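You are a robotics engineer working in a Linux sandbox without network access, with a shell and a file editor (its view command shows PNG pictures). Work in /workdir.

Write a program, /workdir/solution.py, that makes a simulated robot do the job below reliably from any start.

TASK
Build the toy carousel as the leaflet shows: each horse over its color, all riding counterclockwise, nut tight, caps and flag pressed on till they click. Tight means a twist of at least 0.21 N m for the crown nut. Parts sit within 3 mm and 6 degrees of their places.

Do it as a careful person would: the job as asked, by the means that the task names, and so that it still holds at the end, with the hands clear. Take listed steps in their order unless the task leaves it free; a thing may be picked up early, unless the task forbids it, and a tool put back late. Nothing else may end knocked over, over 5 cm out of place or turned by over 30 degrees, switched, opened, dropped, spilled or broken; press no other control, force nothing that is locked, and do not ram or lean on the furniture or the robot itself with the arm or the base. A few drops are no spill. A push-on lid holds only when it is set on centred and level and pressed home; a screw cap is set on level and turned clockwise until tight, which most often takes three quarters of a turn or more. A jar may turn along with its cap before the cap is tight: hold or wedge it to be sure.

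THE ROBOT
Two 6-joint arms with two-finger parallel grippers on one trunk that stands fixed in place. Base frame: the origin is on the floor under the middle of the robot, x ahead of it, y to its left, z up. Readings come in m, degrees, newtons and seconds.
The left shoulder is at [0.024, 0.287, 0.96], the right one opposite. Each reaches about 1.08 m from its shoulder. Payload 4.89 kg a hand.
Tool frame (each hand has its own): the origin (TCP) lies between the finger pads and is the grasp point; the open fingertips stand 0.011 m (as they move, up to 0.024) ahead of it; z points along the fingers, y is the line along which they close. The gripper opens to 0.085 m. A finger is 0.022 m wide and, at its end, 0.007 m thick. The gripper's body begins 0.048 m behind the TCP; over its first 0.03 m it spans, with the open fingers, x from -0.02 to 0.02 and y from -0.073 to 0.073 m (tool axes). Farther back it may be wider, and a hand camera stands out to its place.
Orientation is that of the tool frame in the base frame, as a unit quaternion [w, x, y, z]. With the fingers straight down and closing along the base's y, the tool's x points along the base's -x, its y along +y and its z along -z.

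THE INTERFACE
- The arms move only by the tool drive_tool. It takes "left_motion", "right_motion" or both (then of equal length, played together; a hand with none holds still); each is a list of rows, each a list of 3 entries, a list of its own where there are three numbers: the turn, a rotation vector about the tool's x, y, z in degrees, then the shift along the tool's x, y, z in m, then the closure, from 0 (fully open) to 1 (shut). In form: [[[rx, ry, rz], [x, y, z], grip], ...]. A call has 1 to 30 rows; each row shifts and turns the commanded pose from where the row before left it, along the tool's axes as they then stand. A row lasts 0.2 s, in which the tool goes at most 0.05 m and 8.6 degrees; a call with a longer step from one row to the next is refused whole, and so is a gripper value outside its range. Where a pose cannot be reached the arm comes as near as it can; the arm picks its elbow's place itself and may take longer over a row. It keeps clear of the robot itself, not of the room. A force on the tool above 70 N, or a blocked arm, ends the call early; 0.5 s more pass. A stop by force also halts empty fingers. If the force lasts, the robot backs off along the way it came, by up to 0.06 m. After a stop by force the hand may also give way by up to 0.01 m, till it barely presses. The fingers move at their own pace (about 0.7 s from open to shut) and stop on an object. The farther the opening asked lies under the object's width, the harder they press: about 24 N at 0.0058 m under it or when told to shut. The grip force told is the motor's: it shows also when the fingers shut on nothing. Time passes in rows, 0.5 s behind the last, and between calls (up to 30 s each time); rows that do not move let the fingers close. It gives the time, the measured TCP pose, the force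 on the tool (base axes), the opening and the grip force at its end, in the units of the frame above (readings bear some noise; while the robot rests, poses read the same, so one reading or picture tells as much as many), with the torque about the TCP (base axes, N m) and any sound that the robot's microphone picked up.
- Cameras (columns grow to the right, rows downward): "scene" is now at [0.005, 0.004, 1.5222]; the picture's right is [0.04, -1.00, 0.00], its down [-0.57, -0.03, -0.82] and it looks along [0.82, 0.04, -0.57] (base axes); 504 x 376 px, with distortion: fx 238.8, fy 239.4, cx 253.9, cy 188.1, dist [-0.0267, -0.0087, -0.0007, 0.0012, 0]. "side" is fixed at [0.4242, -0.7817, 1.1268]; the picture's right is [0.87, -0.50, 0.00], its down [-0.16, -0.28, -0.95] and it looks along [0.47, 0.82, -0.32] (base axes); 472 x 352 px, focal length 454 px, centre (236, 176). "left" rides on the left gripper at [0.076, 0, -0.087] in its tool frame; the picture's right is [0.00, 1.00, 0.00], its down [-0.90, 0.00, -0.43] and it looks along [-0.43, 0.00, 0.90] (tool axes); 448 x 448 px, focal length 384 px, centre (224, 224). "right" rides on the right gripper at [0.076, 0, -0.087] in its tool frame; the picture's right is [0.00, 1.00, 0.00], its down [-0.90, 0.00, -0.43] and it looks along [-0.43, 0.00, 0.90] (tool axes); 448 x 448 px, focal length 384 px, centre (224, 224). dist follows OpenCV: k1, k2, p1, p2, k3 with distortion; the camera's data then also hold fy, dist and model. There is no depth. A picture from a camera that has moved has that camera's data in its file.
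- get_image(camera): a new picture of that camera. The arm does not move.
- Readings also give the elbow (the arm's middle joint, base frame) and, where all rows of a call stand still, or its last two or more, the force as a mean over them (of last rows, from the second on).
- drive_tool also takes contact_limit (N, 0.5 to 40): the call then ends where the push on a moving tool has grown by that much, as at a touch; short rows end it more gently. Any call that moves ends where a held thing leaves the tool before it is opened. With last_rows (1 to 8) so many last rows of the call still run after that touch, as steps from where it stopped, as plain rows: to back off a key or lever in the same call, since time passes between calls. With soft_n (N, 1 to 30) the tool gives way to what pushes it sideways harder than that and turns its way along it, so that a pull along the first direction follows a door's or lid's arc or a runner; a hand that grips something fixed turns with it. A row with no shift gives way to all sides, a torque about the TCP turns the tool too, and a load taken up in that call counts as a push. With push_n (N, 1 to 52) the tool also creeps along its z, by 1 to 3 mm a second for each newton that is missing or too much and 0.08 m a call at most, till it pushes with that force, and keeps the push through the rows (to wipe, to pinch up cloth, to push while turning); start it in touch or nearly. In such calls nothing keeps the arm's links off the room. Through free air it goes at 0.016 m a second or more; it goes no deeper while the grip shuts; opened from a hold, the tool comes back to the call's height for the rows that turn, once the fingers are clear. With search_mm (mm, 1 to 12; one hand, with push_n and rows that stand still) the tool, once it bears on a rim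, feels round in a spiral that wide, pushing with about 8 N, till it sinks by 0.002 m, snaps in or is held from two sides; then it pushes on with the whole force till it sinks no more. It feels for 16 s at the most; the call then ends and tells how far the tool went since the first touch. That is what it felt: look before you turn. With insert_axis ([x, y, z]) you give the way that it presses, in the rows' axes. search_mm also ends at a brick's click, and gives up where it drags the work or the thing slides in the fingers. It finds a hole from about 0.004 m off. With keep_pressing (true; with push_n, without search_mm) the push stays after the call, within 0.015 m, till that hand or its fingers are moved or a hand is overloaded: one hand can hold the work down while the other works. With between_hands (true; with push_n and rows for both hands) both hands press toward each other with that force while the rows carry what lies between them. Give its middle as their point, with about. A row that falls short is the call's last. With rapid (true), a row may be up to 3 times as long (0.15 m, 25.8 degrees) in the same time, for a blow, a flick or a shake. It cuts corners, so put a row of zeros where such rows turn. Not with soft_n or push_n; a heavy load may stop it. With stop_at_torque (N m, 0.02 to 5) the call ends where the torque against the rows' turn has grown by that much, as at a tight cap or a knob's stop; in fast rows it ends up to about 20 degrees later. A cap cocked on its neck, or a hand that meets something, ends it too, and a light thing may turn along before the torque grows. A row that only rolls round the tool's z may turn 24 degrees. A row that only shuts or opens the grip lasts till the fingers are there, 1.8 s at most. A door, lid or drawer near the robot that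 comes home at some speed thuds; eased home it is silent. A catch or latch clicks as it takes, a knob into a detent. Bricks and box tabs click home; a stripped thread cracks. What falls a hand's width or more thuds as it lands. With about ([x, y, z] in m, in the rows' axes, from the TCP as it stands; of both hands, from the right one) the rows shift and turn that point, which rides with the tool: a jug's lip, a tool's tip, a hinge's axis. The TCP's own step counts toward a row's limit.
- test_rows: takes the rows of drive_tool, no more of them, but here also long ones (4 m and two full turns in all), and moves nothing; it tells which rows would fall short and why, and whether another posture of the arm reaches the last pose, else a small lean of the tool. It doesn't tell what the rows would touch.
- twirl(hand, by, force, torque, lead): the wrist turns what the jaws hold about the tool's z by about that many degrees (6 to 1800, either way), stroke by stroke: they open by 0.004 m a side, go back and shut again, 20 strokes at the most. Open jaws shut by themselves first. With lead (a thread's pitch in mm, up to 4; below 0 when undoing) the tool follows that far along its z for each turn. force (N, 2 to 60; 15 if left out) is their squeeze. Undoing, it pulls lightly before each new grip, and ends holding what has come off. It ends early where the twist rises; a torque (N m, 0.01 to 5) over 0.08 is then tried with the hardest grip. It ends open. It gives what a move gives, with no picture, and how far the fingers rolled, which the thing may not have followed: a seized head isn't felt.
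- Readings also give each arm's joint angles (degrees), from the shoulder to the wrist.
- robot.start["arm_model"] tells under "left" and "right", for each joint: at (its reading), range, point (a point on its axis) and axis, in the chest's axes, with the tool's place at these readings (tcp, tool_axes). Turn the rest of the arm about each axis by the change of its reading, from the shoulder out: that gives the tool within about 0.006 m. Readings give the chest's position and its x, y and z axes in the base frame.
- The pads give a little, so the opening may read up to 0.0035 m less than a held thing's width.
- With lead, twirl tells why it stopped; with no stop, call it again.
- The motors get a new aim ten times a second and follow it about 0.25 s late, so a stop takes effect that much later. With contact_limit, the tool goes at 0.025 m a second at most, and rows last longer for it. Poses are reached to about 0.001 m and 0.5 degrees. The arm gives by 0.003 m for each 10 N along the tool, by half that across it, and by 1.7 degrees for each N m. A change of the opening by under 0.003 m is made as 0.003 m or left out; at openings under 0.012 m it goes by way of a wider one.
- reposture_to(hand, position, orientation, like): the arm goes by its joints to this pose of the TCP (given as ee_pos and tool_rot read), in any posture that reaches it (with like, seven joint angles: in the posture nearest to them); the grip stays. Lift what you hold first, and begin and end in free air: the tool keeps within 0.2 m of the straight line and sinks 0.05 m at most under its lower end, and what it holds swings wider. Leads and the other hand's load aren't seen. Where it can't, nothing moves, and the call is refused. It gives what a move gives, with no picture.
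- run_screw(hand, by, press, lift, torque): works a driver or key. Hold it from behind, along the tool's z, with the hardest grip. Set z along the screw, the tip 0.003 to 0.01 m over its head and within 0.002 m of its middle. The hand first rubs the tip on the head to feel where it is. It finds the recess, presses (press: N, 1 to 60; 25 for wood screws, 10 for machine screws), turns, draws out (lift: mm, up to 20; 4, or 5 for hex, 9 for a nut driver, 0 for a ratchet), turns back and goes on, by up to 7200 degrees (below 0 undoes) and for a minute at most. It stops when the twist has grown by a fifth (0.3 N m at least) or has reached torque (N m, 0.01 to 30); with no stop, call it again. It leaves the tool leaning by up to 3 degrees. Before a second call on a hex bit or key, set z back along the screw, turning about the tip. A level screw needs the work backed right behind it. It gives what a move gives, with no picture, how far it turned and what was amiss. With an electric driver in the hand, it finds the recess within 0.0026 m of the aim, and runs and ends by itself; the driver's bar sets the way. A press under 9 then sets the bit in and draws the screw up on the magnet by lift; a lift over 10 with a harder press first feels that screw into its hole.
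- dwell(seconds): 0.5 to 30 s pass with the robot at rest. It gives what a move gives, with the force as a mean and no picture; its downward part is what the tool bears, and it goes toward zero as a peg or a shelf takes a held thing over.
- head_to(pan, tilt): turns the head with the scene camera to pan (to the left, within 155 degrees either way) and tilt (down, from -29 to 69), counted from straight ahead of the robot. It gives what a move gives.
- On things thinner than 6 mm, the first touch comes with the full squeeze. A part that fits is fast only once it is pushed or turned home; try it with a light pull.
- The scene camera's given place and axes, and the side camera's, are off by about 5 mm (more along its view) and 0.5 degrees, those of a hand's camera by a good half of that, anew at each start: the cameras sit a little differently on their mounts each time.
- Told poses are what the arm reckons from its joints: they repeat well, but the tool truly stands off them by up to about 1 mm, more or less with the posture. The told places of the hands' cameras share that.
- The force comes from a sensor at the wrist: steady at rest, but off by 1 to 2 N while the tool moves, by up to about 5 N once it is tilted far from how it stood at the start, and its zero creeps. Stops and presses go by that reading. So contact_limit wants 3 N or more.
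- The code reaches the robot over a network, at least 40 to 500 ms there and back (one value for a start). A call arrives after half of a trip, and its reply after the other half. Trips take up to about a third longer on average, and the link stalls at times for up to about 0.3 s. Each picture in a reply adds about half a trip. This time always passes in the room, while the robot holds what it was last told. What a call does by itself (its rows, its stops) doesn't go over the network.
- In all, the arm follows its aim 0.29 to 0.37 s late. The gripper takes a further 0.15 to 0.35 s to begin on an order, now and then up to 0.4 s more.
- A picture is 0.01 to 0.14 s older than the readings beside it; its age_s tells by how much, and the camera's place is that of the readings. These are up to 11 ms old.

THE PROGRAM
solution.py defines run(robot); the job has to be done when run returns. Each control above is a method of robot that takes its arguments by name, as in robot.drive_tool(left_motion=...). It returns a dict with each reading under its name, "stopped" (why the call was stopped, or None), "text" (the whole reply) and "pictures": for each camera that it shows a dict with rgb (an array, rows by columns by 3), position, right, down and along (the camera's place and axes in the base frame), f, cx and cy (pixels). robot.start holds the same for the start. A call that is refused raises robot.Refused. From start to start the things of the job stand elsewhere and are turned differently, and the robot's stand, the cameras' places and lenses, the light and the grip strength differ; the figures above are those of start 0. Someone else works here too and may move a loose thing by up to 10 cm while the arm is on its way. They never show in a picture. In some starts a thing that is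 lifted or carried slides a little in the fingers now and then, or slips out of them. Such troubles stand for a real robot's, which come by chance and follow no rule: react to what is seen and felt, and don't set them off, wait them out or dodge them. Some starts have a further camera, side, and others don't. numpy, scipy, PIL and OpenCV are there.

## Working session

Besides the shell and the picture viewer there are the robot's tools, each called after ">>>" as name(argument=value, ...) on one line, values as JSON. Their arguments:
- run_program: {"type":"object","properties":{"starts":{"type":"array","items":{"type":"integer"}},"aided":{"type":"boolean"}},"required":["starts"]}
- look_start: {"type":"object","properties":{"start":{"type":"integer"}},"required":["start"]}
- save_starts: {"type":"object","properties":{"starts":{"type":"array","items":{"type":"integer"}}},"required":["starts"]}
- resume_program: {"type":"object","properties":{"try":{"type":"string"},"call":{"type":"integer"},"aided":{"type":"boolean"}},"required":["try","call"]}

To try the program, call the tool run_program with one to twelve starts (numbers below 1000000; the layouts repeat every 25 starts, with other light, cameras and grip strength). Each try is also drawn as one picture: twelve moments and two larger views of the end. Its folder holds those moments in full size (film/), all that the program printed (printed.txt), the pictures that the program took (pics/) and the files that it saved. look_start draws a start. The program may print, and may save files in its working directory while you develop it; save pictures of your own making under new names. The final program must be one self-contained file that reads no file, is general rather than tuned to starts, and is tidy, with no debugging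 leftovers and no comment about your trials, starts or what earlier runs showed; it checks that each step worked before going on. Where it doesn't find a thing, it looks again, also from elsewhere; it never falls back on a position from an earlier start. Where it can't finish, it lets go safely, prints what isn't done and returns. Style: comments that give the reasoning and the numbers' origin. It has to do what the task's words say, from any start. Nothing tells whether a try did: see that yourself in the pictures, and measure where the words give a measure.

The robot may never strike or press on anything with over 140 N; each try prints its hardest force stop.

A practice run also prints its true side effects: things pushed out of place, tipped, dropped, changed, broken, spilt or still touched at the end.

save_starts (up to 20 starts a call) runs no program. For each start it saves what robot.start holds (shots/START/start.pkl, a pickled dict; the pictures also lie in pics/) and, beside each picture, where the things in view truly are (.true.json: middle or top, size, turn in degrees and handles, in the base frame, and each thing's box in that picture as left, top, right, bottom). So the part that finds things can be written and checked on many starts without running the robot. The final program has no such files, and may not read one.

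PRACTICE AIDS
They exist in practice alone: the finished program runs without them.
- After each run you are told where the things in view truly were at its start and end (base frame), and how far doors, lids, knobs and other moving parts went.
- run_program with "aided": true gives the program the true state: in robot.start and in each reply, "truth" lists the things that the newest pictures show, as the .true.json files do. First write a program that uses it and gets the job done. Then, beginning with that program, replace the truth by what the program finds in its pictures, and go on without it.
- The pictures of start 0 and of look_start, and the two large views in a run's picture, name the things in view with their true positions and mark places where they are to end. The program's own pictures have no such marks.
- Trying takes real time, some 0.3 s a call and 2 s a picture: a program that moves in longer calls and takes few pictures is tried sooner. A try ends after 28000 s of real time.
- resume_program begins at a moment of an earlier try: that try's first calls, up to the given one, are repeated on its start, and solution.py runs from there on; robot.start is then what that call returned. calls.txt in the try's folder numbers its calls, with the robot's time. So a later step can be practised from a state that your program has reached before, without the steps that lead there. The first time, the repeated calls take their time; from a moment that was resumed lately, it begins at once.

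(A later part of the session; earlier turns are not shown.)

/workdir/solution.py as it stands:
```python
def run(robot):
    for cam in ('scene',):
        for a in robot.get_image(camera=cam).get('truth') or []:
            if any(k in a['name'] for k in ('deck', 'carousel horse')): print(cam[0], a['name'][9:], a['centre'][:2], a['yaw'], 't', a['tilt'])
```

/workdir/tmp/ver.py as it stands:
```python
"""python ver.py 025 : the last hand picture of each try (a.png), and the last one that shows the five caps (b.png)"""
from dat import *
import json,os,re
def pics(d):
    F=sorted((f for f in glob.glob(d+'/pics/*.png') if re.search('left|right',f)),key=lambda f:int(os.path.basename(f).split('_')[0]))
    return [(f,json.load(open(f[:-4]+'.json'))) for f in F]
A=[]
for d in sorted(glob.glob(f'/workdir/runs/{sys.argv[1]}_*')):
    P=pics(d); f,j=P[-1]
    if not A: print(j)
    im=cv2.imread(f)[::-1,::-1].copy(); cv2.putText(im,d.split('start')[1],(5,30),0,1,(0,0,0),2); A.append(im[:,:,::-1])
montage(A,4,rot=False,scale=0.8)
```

```bash
cd /workdir && ls && cp final_v4.py solution.py && wc -l src/*.py && cat dev.sh build.sh && ls tries 2>/dev/null | tail -20
```

```text
build.sh
dev
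dev.sh
f.sh
final_v1.py
final_v2.py
final_v3.py
final_v4.py
g.sh
pics
runs
shots
solution.py
src
src_v0
src_v1
src_v2
src_v3
src_v4
src_v5
src_v6
src_v7
src_v8
start0
tmp
   123 src/a_geom.py
   293 src/b_shapes.py
   216 src/c_arm.py
   414 src/d_sight.py
   421 src/e_plan.py
   345 src/f_look.py
   591 src/g_job.py
  2403 total
#!/bin/sh
cd /workdir; ./build.sh src/[a-y]_*.py dev/hook.py "$@"
#!/bin/sh
# usage: build.sh files... -> solution.py
cd /workdir; cat "$@" > solution.py; python -m pyflakes solution.py 2>/dev/null; python -c "import ast;ast.parse(open('solution.py').read())"; wc -l solution.py
```

```bash
cd /workdir && cat src/g_job.py
```

```text
# ---------------------------------------------------------------------------------------
# The job.
# ---------------------------------------------------------------------------------------

HOVER = 0.06            # the hand looks at a part from this far above its grasp,
ABOVE = 0.025           # and at a pin with the part held this far above it
CREEP = 2 * MM          # a row's step where a touch is due: it then ends at under 10 N
TOUCH = 4               # N; the force reading is off by 1 to 2 N in motion
HARDEST = 56            # N; push fits take 45 N at the most
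TWIST = 0.3             # N m; well over the 0.21 asked, as the reading is off by about 0.05
PITCH = 1.25            # mm, of the rod's thread
FASTENED = ('cap', 'nut', 'flag')
SEARCHED = ('pole', 'nut', 'flag')      # these are held stiffly enough to be rubbed about
# Offsets for a part that has caught: a widening spiral whose steps cross its middle.
PECKS = np.array([k ** 0.6 * np.array([np.cos(2.6 * k), np.sin(2.6 * k), 0])
                  for k in range(10)]) * 0.9 * MM


class Job:
    def __init__(self, robot):
        self.robot = robot
        self.world = Planner(robot)
        self.lookout = Lookout(robot, self.world)
        self.deck = self.world.deck
        self.bend = 15          # degrees that an elbow is to have left with the hand over the rod
        self.is_true = False    # the horses were seen to stand right, and nothing hit them since

    def mounted(self, kind):
        return [part for part in self.world.kind(kind) if part.on is self.deck]

    def build(self):
        """Go on step by step. After trouble, look and try anew, a dozen times for each part;
        every third time, the whole table is looked over first."""
        self.lookout.survey()
        troubles, is_stuck = Counter(), False
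        for _ in range(150):
            try:
                self.empty_hands()
                if is_stuck:
                    is_stuck = False
                    self.lookout.review()
                self.find_lost()
                if self.advance():
                    return
            except (Trouble, self.robot.Refused) as trouble:
                print(f'Trouble: {trouble}')
                done = sum(part.on is self.deck for part in self.world.parts)
                troubles[done] += 1
                is_stuck = troubles[done] % 3 == 0
                if troubles[done] > 11:
                    raise
        raise Trouble('no headway')

    def advance(self):
        """Work at the first of the leaflet's steps that isn't done. True when all are."""
        if not self.bring_near():
            return False
        for kind in STEPS:
            if kind == 'canopy' and not self.true_up():
                return False
            if not self.mount_next(kind):
                return False
        return True

    def find_lost(self):
        """What is nowhere to be seen may have got under the canopy."""
        try:
            self.lookout.find_lost()
        except Trouble:
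            if not self.uncover():
                raise
            self.lookout.find_lost()

    # -- Taking and setting down --------------------------------------------------------

    def reach_for(self, move):
        """Hover over the part till it is seen to lie still, then go down round it."""
        world, arm, part = self.world, move.arm, move.part
        for _ in range(3):
            before = part.pose
            world.go(arm, moved(part.pose @ inv(move.grasp), HOVER * UP), move.opening)
            self.lookout.look(arm, part)
            if part.lost or part.on and part.on.lost:
                raise Trouble(f'the {part.name} is not where it was')
            if part.kind != 'horse' and not is_upright(before):
                # However far it is seen to be rolled, the closing line stays level.
                roll = spin(turn_of(inv(before) @ part.pose)[2])
                move.grasp, move.to = move.grasp @ roll, move.to @ roll
            T = part.pose @ inv(move.grasp)
            cost = world.rate(arm, T[None], (move.opening,),
                              world.posts(part, *world.pole_at(part.pose)), margin=0)
            if np.isinf(cost) or norm(turn_of(inv(arm.aim) @ T)) > 30:
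                raise Trouble(f'the {part.name} has to be taken in another way')
            if norm(part.pose[:3, 3] - before[:3, 3]) < 4 * MM:
                self.descend(arm, T)
                return
        raise Trouble(f'the {part.name} keeps moving')

    def descend(self, arm, T):
        arm.play(arm.line(moved(T, 0.03 * UP), 0.02))
        if arm.play(arm.line(T, 4 * MM), touch=TOUCH + 1) and arm.aim[2, 3] > T[2, 3] + 3 * MM:
            raise Trouble('the fingers met something on their way down')

    def pick(self, move):
        arm, part = move.arm, move.part
        self.reach_for(move)
        arm.set_opening(0)
        width = arm.read('gripper_width')
        if not 0.8 * move.width - 1.5 * MM < width < move.width + 4 * MM:
            arm.set_opening(move.opening)
            part.lost = part.fallen = part.kind in STEPS
            raise Trouble(f'the fingers missed the {part.name}')
        # The pads centre the part and square it up; what is left of the arm's error is a
        # turn about the closing line and a shift across it.
        error = inv(arm.measured()) @ part.pose @ inv(move.grasp)
        arm.taken = pose(turn_of(error) * (0, 1, 0), error[:3, 3] * (1, 0, 1)) @ move.grasp
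        arm.load, arm.grasp, arm.width = part, arm.taken, width
        arm.origin, part.on = (part.pose, part.on), None

    def release(self, arm):
        part = arm.load
        self.world.relocate(part, arm.measured() @ arm.grasp)
        arm.load = None
        arm.set_opening(min(arm.width + RELEASE, WIDE_OPEN))

    def put_down(self, arm, to):
        """Lower the held part till the table takes it."""
        world, part = self.world, arm.load
        to = moved(to, (world.table - put(to, part.shape.corners)[:, 2].min()) * UP)
        world.go(arm, moved(to @ inv(arm.grasp), 0.03 * UP))
        self.lookout.look(arm)
        T = to @ inv(arm.grasp)
        arm.play(arm.line(moved(T, 0.03 * UP)))
        arm.play(arm.line(moved(T, -3 * MM * UP), CREEP), touch=TOUCH)
        self.release(arm)
        part.stops += 1
        T = stood_up(part.pose) if is_upright(to) else part.pose
        world.relocate(part, moved(T, (to[2, 3] - T[2, 3]) * UP))
        part.lost = part.fallen = not is_upright(to)      # it may roll or topple
        # A part that was turned over may overhang the fingers, so they leave along their length.
        back = arm.aim @ shift(z=-0.04)
        if arm.reaches(arm.joints(back)):
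            arm.play(arm.line(back, 0.015))

    def transfer(self, move):
        self.is_true &= move.part is not self.deck
        self.pick(move)
        self.put_down(move.arm, move.to)

    def put_away(self, arm):
        """Lay the held part on a free spot, as it was taken; a pole goes back in the rack."""
        world, part = self.world, arm.load
        was, holder = arm.origin
        if holder is world.rack and not holder.lost:
            world.go(arm, moved(was @ inv(arm.grasp), 0.04 * UP))
            view = self.lookout.look(arm)
            if not holder.lost and self.lower(arm, was, moved(was, 19 * MM * UP), view.tool):
                self.release(arm)
                part.on = holder
                return
        T = stood_up(was) if is_upright(was) else was
        stops = [set_down(part.shape, spin(heading) @ T, spot)
                 for spot in world.spots(part) for heading in range(0, 360, 45)]
        cost = world.rate(arm, np.reshape(stops, (-1, 4, 4)) @ inv(arm.grasp),
                          (arm.width, arm.width + RELEASE), world.posts(), 0.03, -3 * MM)
        if not np.isfinite(cost).any():
            raise Trouble(f'there is no place to put the {part.name} down')
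        self.put_down(arm, stops[cost.argmin()])
        part.lost = part.fallen = part is not self.deck     # it may have been seen wrongly

    def empty_hands(self):
        """After trouble: note what has fallen, and put away what is still held."""
        for arm in self.world.arms:
            part = arm.load
            if part and arm.holds():
                self.put_away(arm)
            elif part:
                T = arm.measured() @ arm.grasp
                T = set_down(part.shape, T, np.r_[T[:2, 3], self.world.table])
                self.world.relocate(part, T)
                arm.load, part.lost, part.fallen = None, True, part is not self.deck
                self.is_true &= norm((T - self.deck.pose)[:2, 3]) > part.shape.radius + 0.2
                self.robot.dwell(seconds=2)     # it may still be rolling
                arm.set_opening(min(arm.width + RELEASE, WIDE_OPEN))

    # -- Mounting -------------------------------------------------------------------------

    def mount_next(self, kind):
        """Mount one more part of a kind, or make the last one fast. True when all are done."""
        world = self.world
        for part in self.mounted(kind):
            if kind in FASTENED and not part.fast and part.tries < (7 if kind == 'nut' else 3):
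                if kind != 'flag' or not self.set_right(part):
                    part.tries += 1
                    (self.tighten if kind == 'nut' else self.press)(part)
                return False
        loose = [part for part in world.kind(kind) if part.on is not self.deck]
        if not loose:
            return True
        move, disc = self.choose(kind, loose)
        if move is None:
            if self.bend < 45 and all(map(world.can_take, loose)):
                self.bend += 10     # it is their places that no hand gets to
            else:
                self.set_free(loose)
            return False
        if kind == 'canopy' and not move.is_relay:
            # Once held, it hides the whole carousel from the camera.
            if self.lookout.visit(move.arm, self.deck.pose[:3, 3] + 0.12 * UP, 0.24):
                self.lookout.look(move.arm)
        self.pick(move)
        move.part.disc = disc
        if move.is_relay:
            self.put_down(move.arm, move.to)
        else:
            self.insert(move.arm, move.to)
        return False

    def choose(self, kind, loose):
        """The next carry. The far discs come first, while nothing stands before them."""
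        world, deck = self.world, self.deck
        taken = [part.disc for part in self.mounted(kind)]
        discs = [None] if len(world.kind(kind)) == 1 else sorted(
            (c for c in COLOURS if c not in taken), key=lambda c: -(deck.pose @ SEATS[c])[0, 3])
        rise, plans = (STEPS[kind][1] + 15) * MM, []
        for way, disc in product((world.direct, world.relay), discs):
            move = cheapest(way(part, deck.pose @ seat_of(kind, disc), rise)
                            for part in loose if kind != 'horse' or part.colour == disc)
            plans += [(move, disc)] if move else []
            if move and move.cost < GOOD + 10 * move.is_relay:
                break
        return min(plans, key=lambda plan: plan[0].cost, default=(None, None))

    def set_free(self, parts):
        """No hand gets at these parts: push one out, or else take away what hems it in."""
        if any(map(self.shove, parts)):
            return
        move = next(filter(None, map(self.world.make_room, parts)), None)
        if move:
            self.transfer(move)
        elif not (self.uncover() or any(map(self.open_up, parts))):
            for part in parts:
                part.lost = part.fallen = True      # it may have been seen wrongly
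            raise Trouble(f'no way was found to bring a {parts[0].kind} to its place')

    def shove(self, part):
        """Push a part out of a tight place. Tells whether there was a way."""
        world, before = self.world, part.pose
        stroke = part.nudges < 3 and not world.can_take(part) and world.stroke(part)
        if not stroke:
            return False
        part.nudges += 1
        arm, start, end = stroke
        world.go(arm, moved(start, HOVER * UP), 0.0)
        self.lookout.look(arm)
        if not part.lost and norm((part.pose - before)[:3, 3]) < 4 * MM:
            self.descend(arm, start)
            arm.play(arm.line(end, 5 * MM), touch=2 * TOUCH)
            part.pose = moved(part.pose, (arm.aim - start)[:3, 3])
            part.lost = part.fallen = True
        return True

    def open_up(self, part):
        """Swing a horse aside that stands over a fallen part; if that doesn't lay the part
        bare, it may sweep it out. Tells whether it did."""
        def hinders(angle):
            return not world.would_help(part, horse, world.set_on(horse) @ spin(angle))

        world = self.world
        for horse in sorted(self.mounted('horse'), key=lambda p: norm(p.middle() - part.middle())):
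            if norm((horse.middle() - part.middle())[:2]) > 0.06 or world.can_take(part):
                break
            off = turn_of(inv(world.set_on(horse)) @ horse.pose)[2]
            self.is_true = False
            if self.swing(horse, sorted(off + np.array([40, -40, 60, -60]), key=hinders)):
                part.lost = part.fallen = True
                return True
        return False

    def uncover(self):
        """Take the canopy off again, if no nut holds it. Tells whether it did."""
        canopy = self.world.canopy
        is_loose = canopy.on and not canopy.lost and not self.mounted('nut') and canopy.stops < 6
        move = is_loose and self.world.aside(canopy, canopy.pose)
        if move:
            self.is_true = False
            self.pick(move)
            move.arm.nudge(STEPS['canopy'][1] * MM * UP, 5 * MM)
            self.put_down(move.arm, move.to)
        return bool(move)

    def target(self, part, to, view):
        """The held part's pose at its seat, and where it first meets the pin's tip or the
        hole. A round part keeps the heading of the pose to."""
        seat = self.deck.pose @ seat_of(part.kind, part.disc)
        if part.shape.is_round:
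            seat = moved(to, seat[:3, 3] - to[:3, 3])
        if part.disc is None:
            seat = moved(seat, np.r_[self.lookout.rod_top(view)[:2] - seat[:2, 3], 0])
        entry = moved(seat, STEPS[part.kind][1] * MM * UP)
        for pole in self.world.pole_at(seat):
            entry[:2, 3] = put(pole.pose, POLE.height * UP[None])[0, :2]
        return seat, entry

    def hover(self, arm, to):
        """Hold the part over its entry, so high that the pin still shows past it, and look
        till it is seen to be there. Gives the seat, the entry and the tool's pose."""
        world, part = self.world, arm.load
        seat, entry = self.target(part, to, None)
        for _ in range(4):
            # If the carousel was moved, a round part may have to be turned to suit the arm.
            turns = wrap(HEADINGS) if part.shape.is_round else np.zeros(1)
            cost = abs(turns) / 4 + world.rate(
                arm, seat @ spin(turns) @ inv(arm.grasp), (arm.width, arm.width + RELEASE),
                world.posts(*world.pole_at(seat)), entry[2, 3] - seat[2, 3], 0)
            if np.isinf(cost.min()):
                raise Trouble(f'the {part.name} does not get to its place as it is held')
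            turn = spin(turns[cost.argmin()])
            T = moved(entry @ turn, ABOVE * UP) @ inv(arm.grasp)
            if norm(T[:2, 3] - arm.aim[:2, 3]) < 0.01 and norm(turn_of(inv(T) @ arm.aim)) < 8:
                arm.play(arm.line(T, 0.01))
            else:
                world.go(arm, T)
            view = self.lookout.look(arm, *world.pole_at(seat))
            if self.lookout.anchor().lost:
                raise Trouble('the carousel is not where it was')
            held = view.fits.get(part)
            has_slid = held and held.support < 0.45 and held.count > 60
            # The flag's foot is 20 mm wide as it is held, but 18.4 mm if it turns by 20 degrees.
            has_turned = part.kind == 'flag' and arm.read('gripper_width') < 19.4 * MM
            if (has_slid or has_turned) and part.tries < 2:
                part.tries += 1
                raise Trouble(f'the {part.name} has moved too far in the fingers')
            seat, entry = self.target(part, seat @ turn, view)
            if (norm(part.pose[:2, 3] - entry[:2, 3]) < 3 * MM
                    and norm(turn_of(inv(part.pose) @ entry)) < 1.5):
                break
        return seat, entry, view.tool

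    def insert(self, arm, to):
        part = arm.load
        part.clicks = self.clicks()
        for _ in range(3):
            to, entry, tool = self.hover(arm, to)
            if self.lower(arm, to, entry, tool):
                break
        else:
            raise Trouble(f'the {part.name} does not go on')
        if part.kind == 'cap':
            # Held, it stays level and its pole upright; at about 20 N the fingers slide.
            self.push(arm, part, 20, 5 * MM)
        if part.kind == 'horse':
            self.rock_back(arm, to)
        self.release(arm)
        part.on, part.tries, part.nudges = self.deck, 0, 0
        part.pose = moved(to, (self.world.set_on(part)[2, 3] - to[2, 3]) * UP)
        self.confirm(arm, part)

    def lower(self, arm, seat, entry, tool):
        """Bring the held part from over its entry down to its seat; True if it got there,
        else it is drawn back. tool is the tool's pose as the last picture told it."""
        depth, rest = entry[2, 3] - seat[2, 3], STEPS[arm.load.kind][2] * MM
        if self.engage(arm, moved(arm.aim, entry[:3, 3] - (tool @ arm.grasp)[:3, 3]), entry):
            # A leaning pole is met at its tip, and then drawn upright.
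            if norm(seat[:2, 3] - entry[:2, 3]) > 0.5 * MM:
                arm.nudge(np.r_[seat[:2, 3] - entry[:2, 3], 0], CREEP)
            # A long part rubs on its pin with up to 8 N, and may catch on the rod's steps.
            for attempt, limit in enumerate((6, 8, 10, 10, 12, 12)):
                if arm.height(seat) < rest + 2.5 * MM:
                    return True
                if attempt:
                    # Rubbed to and fro under a light push, it drops as it crosses the middle.
                    arm.play([moved(arm.aim, 0.65 * by - 1.5 * MM * UP)
                              for by in np.repeat(PECKS[7::-1], 2, axis=0)])
                arm.nudge(-(arm.height(seat) + 2 * MM) * UP, CREEP, limit + 4 * (depth > 0.03))
            # It may only have slid in the fingers; from so near, its weight takes it home.
            if arm.height(seat) < min(depth - 3 * MM, 14 * MM):
                return True
        arm.nudge((ABOVE - arm.height(entry)) * UP, 5 * MM)
        return False

    def engage(self, arm, start, entry):
        """Get the held part's bore over its pin, or a pole into its hole. By the pictures it
        is at its entry when the tool is at start, but they err by up to 2 mm."""
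        def sinks(limit):
            arm.nudge((start[2, 3] - 8 * MM - arm.aim[2, 3]) * UP, CREEP, limit)
            return arm.height(entry) < -depth

        kind = arm.load.kind
        depth = (5 if kind == 'cap' else 3) * MM    # a cap can catch on the 4 mm cone of its pole
        for attempt, offset in enumerate(PECKS):
            arm.nudge(np.r_[(start[:3, 3] + offset - arm.aim[:3, 3])[:2], 0], 0.01)
            if sinks(TOUCH):
                return True
            early = arm.height(entry)
            if early > 12 * MM:
                return False
            if early > 1 * MM and attempt == 0:
                # It hangs lower than was thought. If it was seen in the fingers, it is that
                # much farther along the camera's line of sight.
                sight = (arm.aim @ arm.grasp)[:3, 3] - put(arm.aim, CAMERA_PLACE[None])[0]
                by = -early * (UP if kind == 'pole' else sight / sight[2])
                arm.taken = arm.grasp = inv(arm.aim) @ moved(arm.aim @ arm.grasp, by)
                start = moved(start, -by)
            if kind in SEARCHED:
                # A firmer push comes first: it may be on the slope of the mouth already.
                if not sinks(2 * TOUCH):
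                    arm.feel_for_hole()
                return arm.height(entry) < -depth
            # It is lifted for each new try, since rubbing would only drag a pole along.
            arm.nudge(3 * MM * UP)
        return False

    def rock_back(self, arm, seat):
        """A horse is heavier in front and tips its pole forward as far as the hole lets it.
        Drawn back once, it levers the pole's foot to the front of the hole, and itself comes
        to the back of its play on the pole. Then both stay upright."""
        arm.play([moved(arm.unloaded(), -back * MM * seat[:3, 0])
                  for back in (0, 2, 3.5, 3.5, 3.5, 2.6, 1.7, 0.8)])

    def confirm(self, arm, part):
        """See that a part which was let go sits where it should."""
        arm.play(arm.through(self.world.climb(arm, arm.aim, 0.045)[1:], arm.aim))
        fit = self.lookout.look(arm, part).fits.get(part)
        if fit and fit.share > 0.5 and fit.support < 0.3 and fit.count > 15:
            part.on, part.lost, part.fallen, part.fast = None, True, True, False
            raise Trouble(f'the {part.name} did not stay in its place')

    # -- Making fast ----------------------------------------------------------------------

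    def clicks(self):
        return sum(arm.clicks for arm in self.world.arms)

    def push(self, arm, part, most, travel):
        """Press down, harder step by step, till the part clicks, the force is the most
        allowed or the hand has gone so far."""
        # The arm gives twice as much along the tool as across it. The aim allows for that and
        # keeps the hand in its place, for a pole under load leans wherever it is let.
        step = arm.aim[:3, :3] @ (GIVE * -8 * arm.aim[2, :3])
        start = arm.read('ee_pos')
        for _ in range(16):
            gone, force = start - arm.read('ee_pos'), arm.read('wrist_force') - arm.idle_force
            part.fast = self.clicks() > part.clicks
            if part.fast or force[2] > most or gone[2] > travel:
                return
            arm.play([moved(arm.aim, step + 0.7 * gone * (1, 1, 0))], rest=3)

    def press(self, part):
        """Push a cap or the flag home with the fingertips. On the flag they stand 7 mm
        apart, astride its staff and pennant."""
        world, is_flag = self.world, part.kind == 'flag'
        opening, top = (7 * MM, 16.6 * MM) if is_flag else (0.0, CAP.height)
        headings = bearing(part.pose[:2, 0]) + (np.array([0, 180]) if is_flag else HEADINGS)
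        # A leaning hand bears with the lower edge of its tips, which are 22 mm wide.
        T = np.concatenate([tool_at((0, 0, top), headings, tilt)
                            @ shift(np.sign(tilt) * 10.5 * MM, 0, -fingertip(opening))
                            for tilt in (0, *range(10, 50, 5), -10, -20, -30)])
        posts = world.posts(part, *world.pole_at(part.pose))
        best = world.best_pose(moved(T, part.pose[:3, 3]), (opening,), posts, 0.03)
        if best is None:
            raise Trouble(f'no hand gets at the {part.name}')
        arm, T, before = *best, part.pose[:3, 3]
        world.go(arm, moved(T, 0.035 * UP), opening)
        self.lookout.look(arm, part)
        if self.lookout.anchor().lost or norm(part.pose[:3, 3] - before) > 8 * MM:
            return
        arm.play(arm.line(moved(T, part.pose[:3, 3] - before + 8 * MM * UP), 0.01), rest=4)
        if arm.nudge(-16 * MM * UP, CREEP, TOUCH):
            self.push(arm, part, HARDEST, 8 * MM)
        if is_flag:
            # So narrow an opening isn't kept exactly, and a pinched staff would come along.
            arm.opening += RELEASE
            arm.play(arm.line(moved(arm.unloaded(), 2 * MM * UP)), rest=6)
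        self.confirm(arm, part)
        part.fast = self.clicks() > part.clicks

    def tighten(self, nut):
        """Screw the nut down by two more turns, or till it is tight."""
        world, opening = self.world, 27 * MM + ROOM
        T = world.over_rod(self.deck.pose, nut.pose[2, 3] - self.deck.pose[2, 3] + 3 * MM)
        best = world.best_pose(T, (opening,), world.posts(), 0.0)
        if best is None:
            raise Trouble('no hand gets upright over the nut')
        arm, T = best
        world.go(arm, world.raised(arm, T, 0.04), opening)
        view = self.lookout.look(arm, nut)
        if self.lookout.anchor().lost or norm(self.deck.pose[:2, 3] - T[:2, 3]) > 8 * MM:
            return
        place = np.r_[self.lookout.rod_top(view)[:2], nut.pose[2, 3] + 3 * MM + fingertip(27 * MM)]
        T = moved(T, place - T[:3, 3])
        arm.play(arm.through(world.climb(arm, T, 0.02)[:0:-1], arm.aim))
        if arm.play(arm.line(T, CREEP), touch=TOUCH) and arm.aim[2, 3] > T[2, 3] + 3 * MM:
            raise Trouble('the fingers met something on their way down')
        stop = arm.note(self.robot.twirl(hand=arm.name, by=720, lead=PITCH, torque=TWIST))
        nut.pose = moved(nut.pose, (arm.measured()[2, 3] - T[2, 3]) * UP)
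        arm.aim = arm.measured()
        arm.set_opening(opening)
        self.confirm(arm, nut)
        gap = nut.pose[2, 3] - self.deck.pose[2, 3] - STEPS['nut'][0] * MM
        nut.fast = 'torque asked for' in (stop or '') and gap < 2.5 * MM

    def true_up(self):
        """Look the horses over while they can still be got at. True if all stand right."""
        if not (self.is_true or self.mounted('nut') or self.uncover()):
            self.lookout.inspect(self.mounted('horse'))
            self.is_true = not any([self.set_right(horse) for horse in self.mounted('horse')])
        return self.is_true or bool(self.mounted('nut'))

    def set_right(self, part):
        """Take a mounted part anew if it is turned by over 3 degrees, or leans so far that a
        cap on it is 2 mm off (the job allows 6 and 3). Tells whether it did."""
        off = turn_of(inv(self.world.set_on(part)) @ part.pose)[2]
        # A long turn is made in stages, each with a new grip.
        stages = dict.fromkeys(off - np.clip(off, -most, most) for most in (60, 30, 15))
        # Pressing its cap on may have left a horse about to tip, so each is rocked back once more.
        is_due = part.kind == 'horse' and part.nudges == 0
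        return (is_due or abs(off) > 3 or lean(part.pose) > 1) and self.swing(part, stages)

    def swing(self, part, angles):
        """Turn a mounted part on its pin, to the first of some angles from its right heading
        that a hand can bring it to. Tells whether it did."""
        world = self.world
        for angle in angles if part.nudges < 8 else ():
            if move := world.turning(part, world.set_on(part) @ spin(angle)):
                break
        else:
            return False
        part.nudges += 1
        self.reach_for(move)
        arm, to = move.arm, world.set_on(part) @ spin(angle)
        try:
            arm.set_opening(0)
            arm.play(np.array(arm.line(to, CREEP, part.pose)) @ inv(move.grasp))
            if part.kind == 'horse':
                self.rock_back(arm, to)
        finally:    # a hand that left with its fingers shut would pull the pole out
            arm.set_opening(move.width + RELEASE)
        part.pose = to
        self.confirm(arm, part)
        return True

    def bring_near(self):
        """The nut is turned with the hand upright over the rod. If the deck stands too far off
        for that, it is carried the least way that will do; parts in that way go first."""
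        def cost(T):
            things = world.in_the_way(deck, T, 12 * MM)
            way = norm((T - deck.pose)[:2, 3]) + sum(p.shape.radius for p in things)
            return np.inf if world.rack in things else way

        world, deck = self.world, self.deck
        if world.is_near(deck.pose, 12 if world.canopy.on else self.bend):
            return True
        places = [moved(deck.pose, np.r_[by, 0])
                  for by in grid((-0.16, -0.08), (0, 0.085), 0.008).reshape(-1, 2)]
        to = min((T for T in places if world.is_near(T, self.bend + 5)), key=cost, default=None)
        if to is None or np.isinf(cost(to)):
            return True
        if world.canopy.on:
            return not self.uncover()
        things = world.in_the_way(deck, to, 12 * MM)
        move = cheapest([world.aside(part, part.pose, deck.posts(to)) for part in things]
                        or [world.carry(deck, deck.pose, to, 0.03)])
        if move:
            self.transfer(move)
        return not (move or any(map(self.shove, things)))

    def finish(self):
        """Let go of everything, get clear, and tell what isn't done."""
        try:
            self.empty_hands()
            for arm in self.world.arms:
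                self.world.park(arm)
        except (Trouble, self.robot.Refused) as trouble:
            print(f'Not done: getting the hands clear, as {trouble}.')
        for kind in STEPS:
            parts = self.world.kind(kind)
            left = [p for p in parts if p.on is not self.deck or kind in FASTENED and not p.fast]
            if left:
                print(f'Not done: {kind} ({len(left)} of {len(parts)}).')


def run(robot):
    job = Job(robot)
    try:
        job.build()
    except (Trouble, robot.Refused) as trouble:
        print(f'Giving up: {trouble}')
    finally:
        job.finish()
```

```bash
cd /workdir && python tmp/ver.py 032; ls runs | tail -20; sed -n 440,545p runs/032_start140/calls.txt | cut -c1-200
```

```text
{'position': [0.8226, 0.1352, 1.1102], 'right': [0.998, -0.0635, -0.0005], 'down': [-0.0571, -0.9006, 0.431], 'along': [-0.0277, -0.4301, -0.9024], 'f': 384.2, 'cx': 224.0, 'cy': 224.0, 'age_s': 0.046}
031_start130
031_start131
031_start132
031_start133
032_start134
032_start135
032_start136
032_start137
032_start138
032_start139
032_start140
032_start141
032_start142
032_start143
032_start144
032_start145
033_start134
034_start134
035_start140
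036_start140
440 971.4 s drive_tool
441 973.4 s drive_tool
442 973.6 s get_image
443 976.1 s drive_tool
444 976.3 s get_image
445 979.6 s drive_tool
446 979.7 s get_image
447 984.7 s drive_tool
448 984.8 s get_image
449 990.5 s drive_tool
450 993.4 s drive_tool
451 993.5 s get_image
452 995.4 s drive_tool
453 998.2 s drive_tool
454 999.9 s drive_tool
455 1003.6 s drive_tool
456 1003.8 s get_image
457 1005.6 s drive_tool
458 1010.2 s drive_tool
459 1012.8 s drive_tool
460 1014.2 s drive_tool
461 1015.8 s drive_tool
462 1016.1 s get_image
463 1017.9 s drive_tool
464 1019.7 s drive_tool
465 1019.9 s get_image
466 1021.7 s drive_tool
467 1025.1 s drive_tool
468 1078.2 s twirl
469 1079.3 s drive_tool
470 1080.9 s drive_tool
471 1081.1 s get_image
472 1083.1 s drive_tool
473 1083.3 s get_image
474 1085.1 s drive_tool
475 1088.5 s drive_tool
476 1141.4 s twirl
477 1142.4 s drive_tool
478 1144.0 s drive_tool
479 1144.2 s get_image
480 1146.3 s drive_tool
481 1146.5 s get_image
482 1148.3 s drive_tool
483 1151.8 s drive_tool
484 1204.9 s twirl
485 1206.0 s drive_tool
486 1207.6 s drive_tool
487 1207.8 s get_image
488 1209.9 s drive_tool
489 1210.1 s get_image
490 1211.9 s drive_tool
491 1215.3 s drive_tool
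492 1230.1 s twirl
493 1231.1 s drive_tool
494 1232.7 s drive_tool
495 1232.9 s get_image
496 1242.8 s drive_tool
497 1244.3 s drive_tool
498 1249.0 s drive_tool
499 1249.1 s get_image
500 1251.0 s drive_tool
501 1253.8 s drive_tool
502 1255.5 s drive_tool
503 1263.7 s drive_tool
504 1263.9 s get_image
505 1265.7 s drive_tool
506 1269.9 s drive_tool
507 1271.1 s drive_tool
508 1272.9 s drive_tool
509 1277.6 s drive_tool
510 1279.1 s drive_tool
511 1283.7 s drive_tool
512 1283.9 s get_image
513 1285.8 s drive_tool
514 1288.6 s drive_tool
515 1290.0 s drive_tool
516 1294.2 s drive_tool
517 1294.4 s get_image
518 1296.3 s drive_tool
519 1300.9 s drive_tool
520 1302.1 s drive_tool
521 1303.8 s drive_tool
522 1303.9 s get_image
523 1305.6 s drive_tool
524 1307.1 s drive_tool
525 1309.5 s drive_tool
526 1309.7 s get_image
527 1312.3 s drive_tool
528 1314.4 s drive_tool
529 1316.0 s drive_tool
530 1317.7 s drive_tool
531 1319.3 s drive_tool
532 1320.9 s drive_tool
533 1322.5 s drive_tool
534 1324.7 s drive_tool
535 1326.3 s drive_tool
536 1326.5 s get_image
537 1331.6 s drive_tool
```

View /workdir/tmp/a.png

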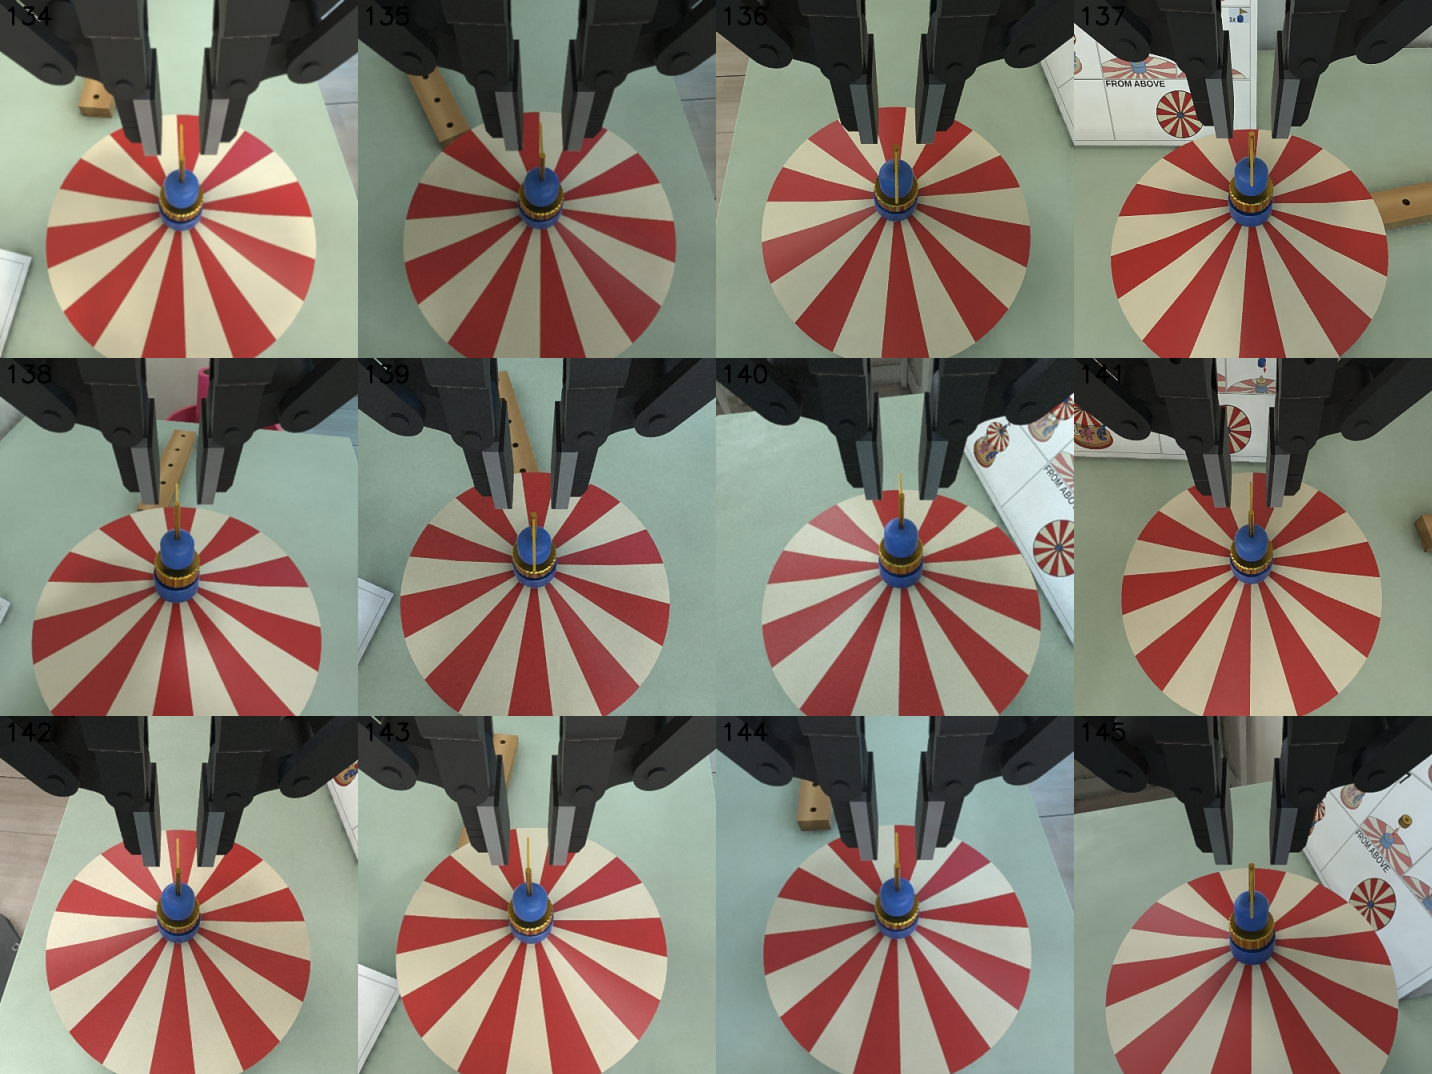

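```bash
cd /workdir && ls runs/036_start140 tmp | head -120; cat runs/036_start140/printed.txt | head -40
```

```text
runs/036_start140:
calls.txt
film
film.png
pics
printed.txt
solution.py

tmp:
S.pkl
a.png
all_src.py
b.png
ba.py
cal.pkl
chk.py
chk3.py
col.py
dat.py
e.py
e1.py
e10.py
e11.py
e12.py
e13.py
e14.py
e2.py
e3.py
e30.py
e31.py
e4.py
e5.py
e6.py
e7.py
e8.py
e9.py
ed.py
end032.txt
endchk.py
feas.py
feas2.py
fl.py
fl2.py
fl3.py
fl4.py
fw.py
geo.py
ins.py
lay.py
lean.pkl
lean.py
lean2.py
lint.py
log.py
m
m0.png
m0.txt
m1.png
m1.py
m1.txt
m2.py
m2.txt
m20.pkl
m3.py
m4.py
m5.py
m6.py
m7.py
m8.py
m9.py
mk.py
mock.py
mock0.py
mont.py
near.py
o1.txt
o2.txt
old_src.py
opt.py
opt2.py
q1.py
q2.py
q3.py
rect.py
s0_left.png
s0_right.png
s0_scene.png
s0_side.png
scenes.pkl
show.py
st.py
st2.py
t.py
t1.py
t2.py
t3.py
t96.py
t96b.py
t96c.py
tab.py
tr.py
tr2.py
tr3.py
v.py
v1.py
v2.py
v3.py
v4.py
v5.py
v6.py
v7.py
v8.py
v9.py
ver.py
ver2.py
w1.py
w2.py
w3.py
w4.py
s deck [0.859, -0.056] 80.0 t 0
s horse [0.93, -0.067] 80.0 t 0
s horse [0.891, 0.008] 152.0 t 0
s horse [0.808, -0.005] -135.0 t 0
s horse [0.794, -0.088] -63.0 t 0
s horse [0.87, -0.127] 9.0 t 0
l deck [0.859, -0.056] 80.0 t 0
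l horse [0.93, -0.067] 80.0 t 0
l horse [0.891, 0.008] 152.0 t 0
l horse [0.808, -0.005] -135.0 t 0
l horse [0.794, -0.088] -63.0 t 0
l horse [0.87, -0.127] 9.0 t 0
r deck [0.859, -0.056] 80.0 t 0
r horse [0.93, -0.067] 80.0 t 0
r horse [0.891, 0.008] 152.0 t 0
r horse [0.808, -0.005] -135.0 t 0
r horse [0.794, -0.088] -63.0 t 0
r horse [0.87, -0.127] 9.0 t 0
```

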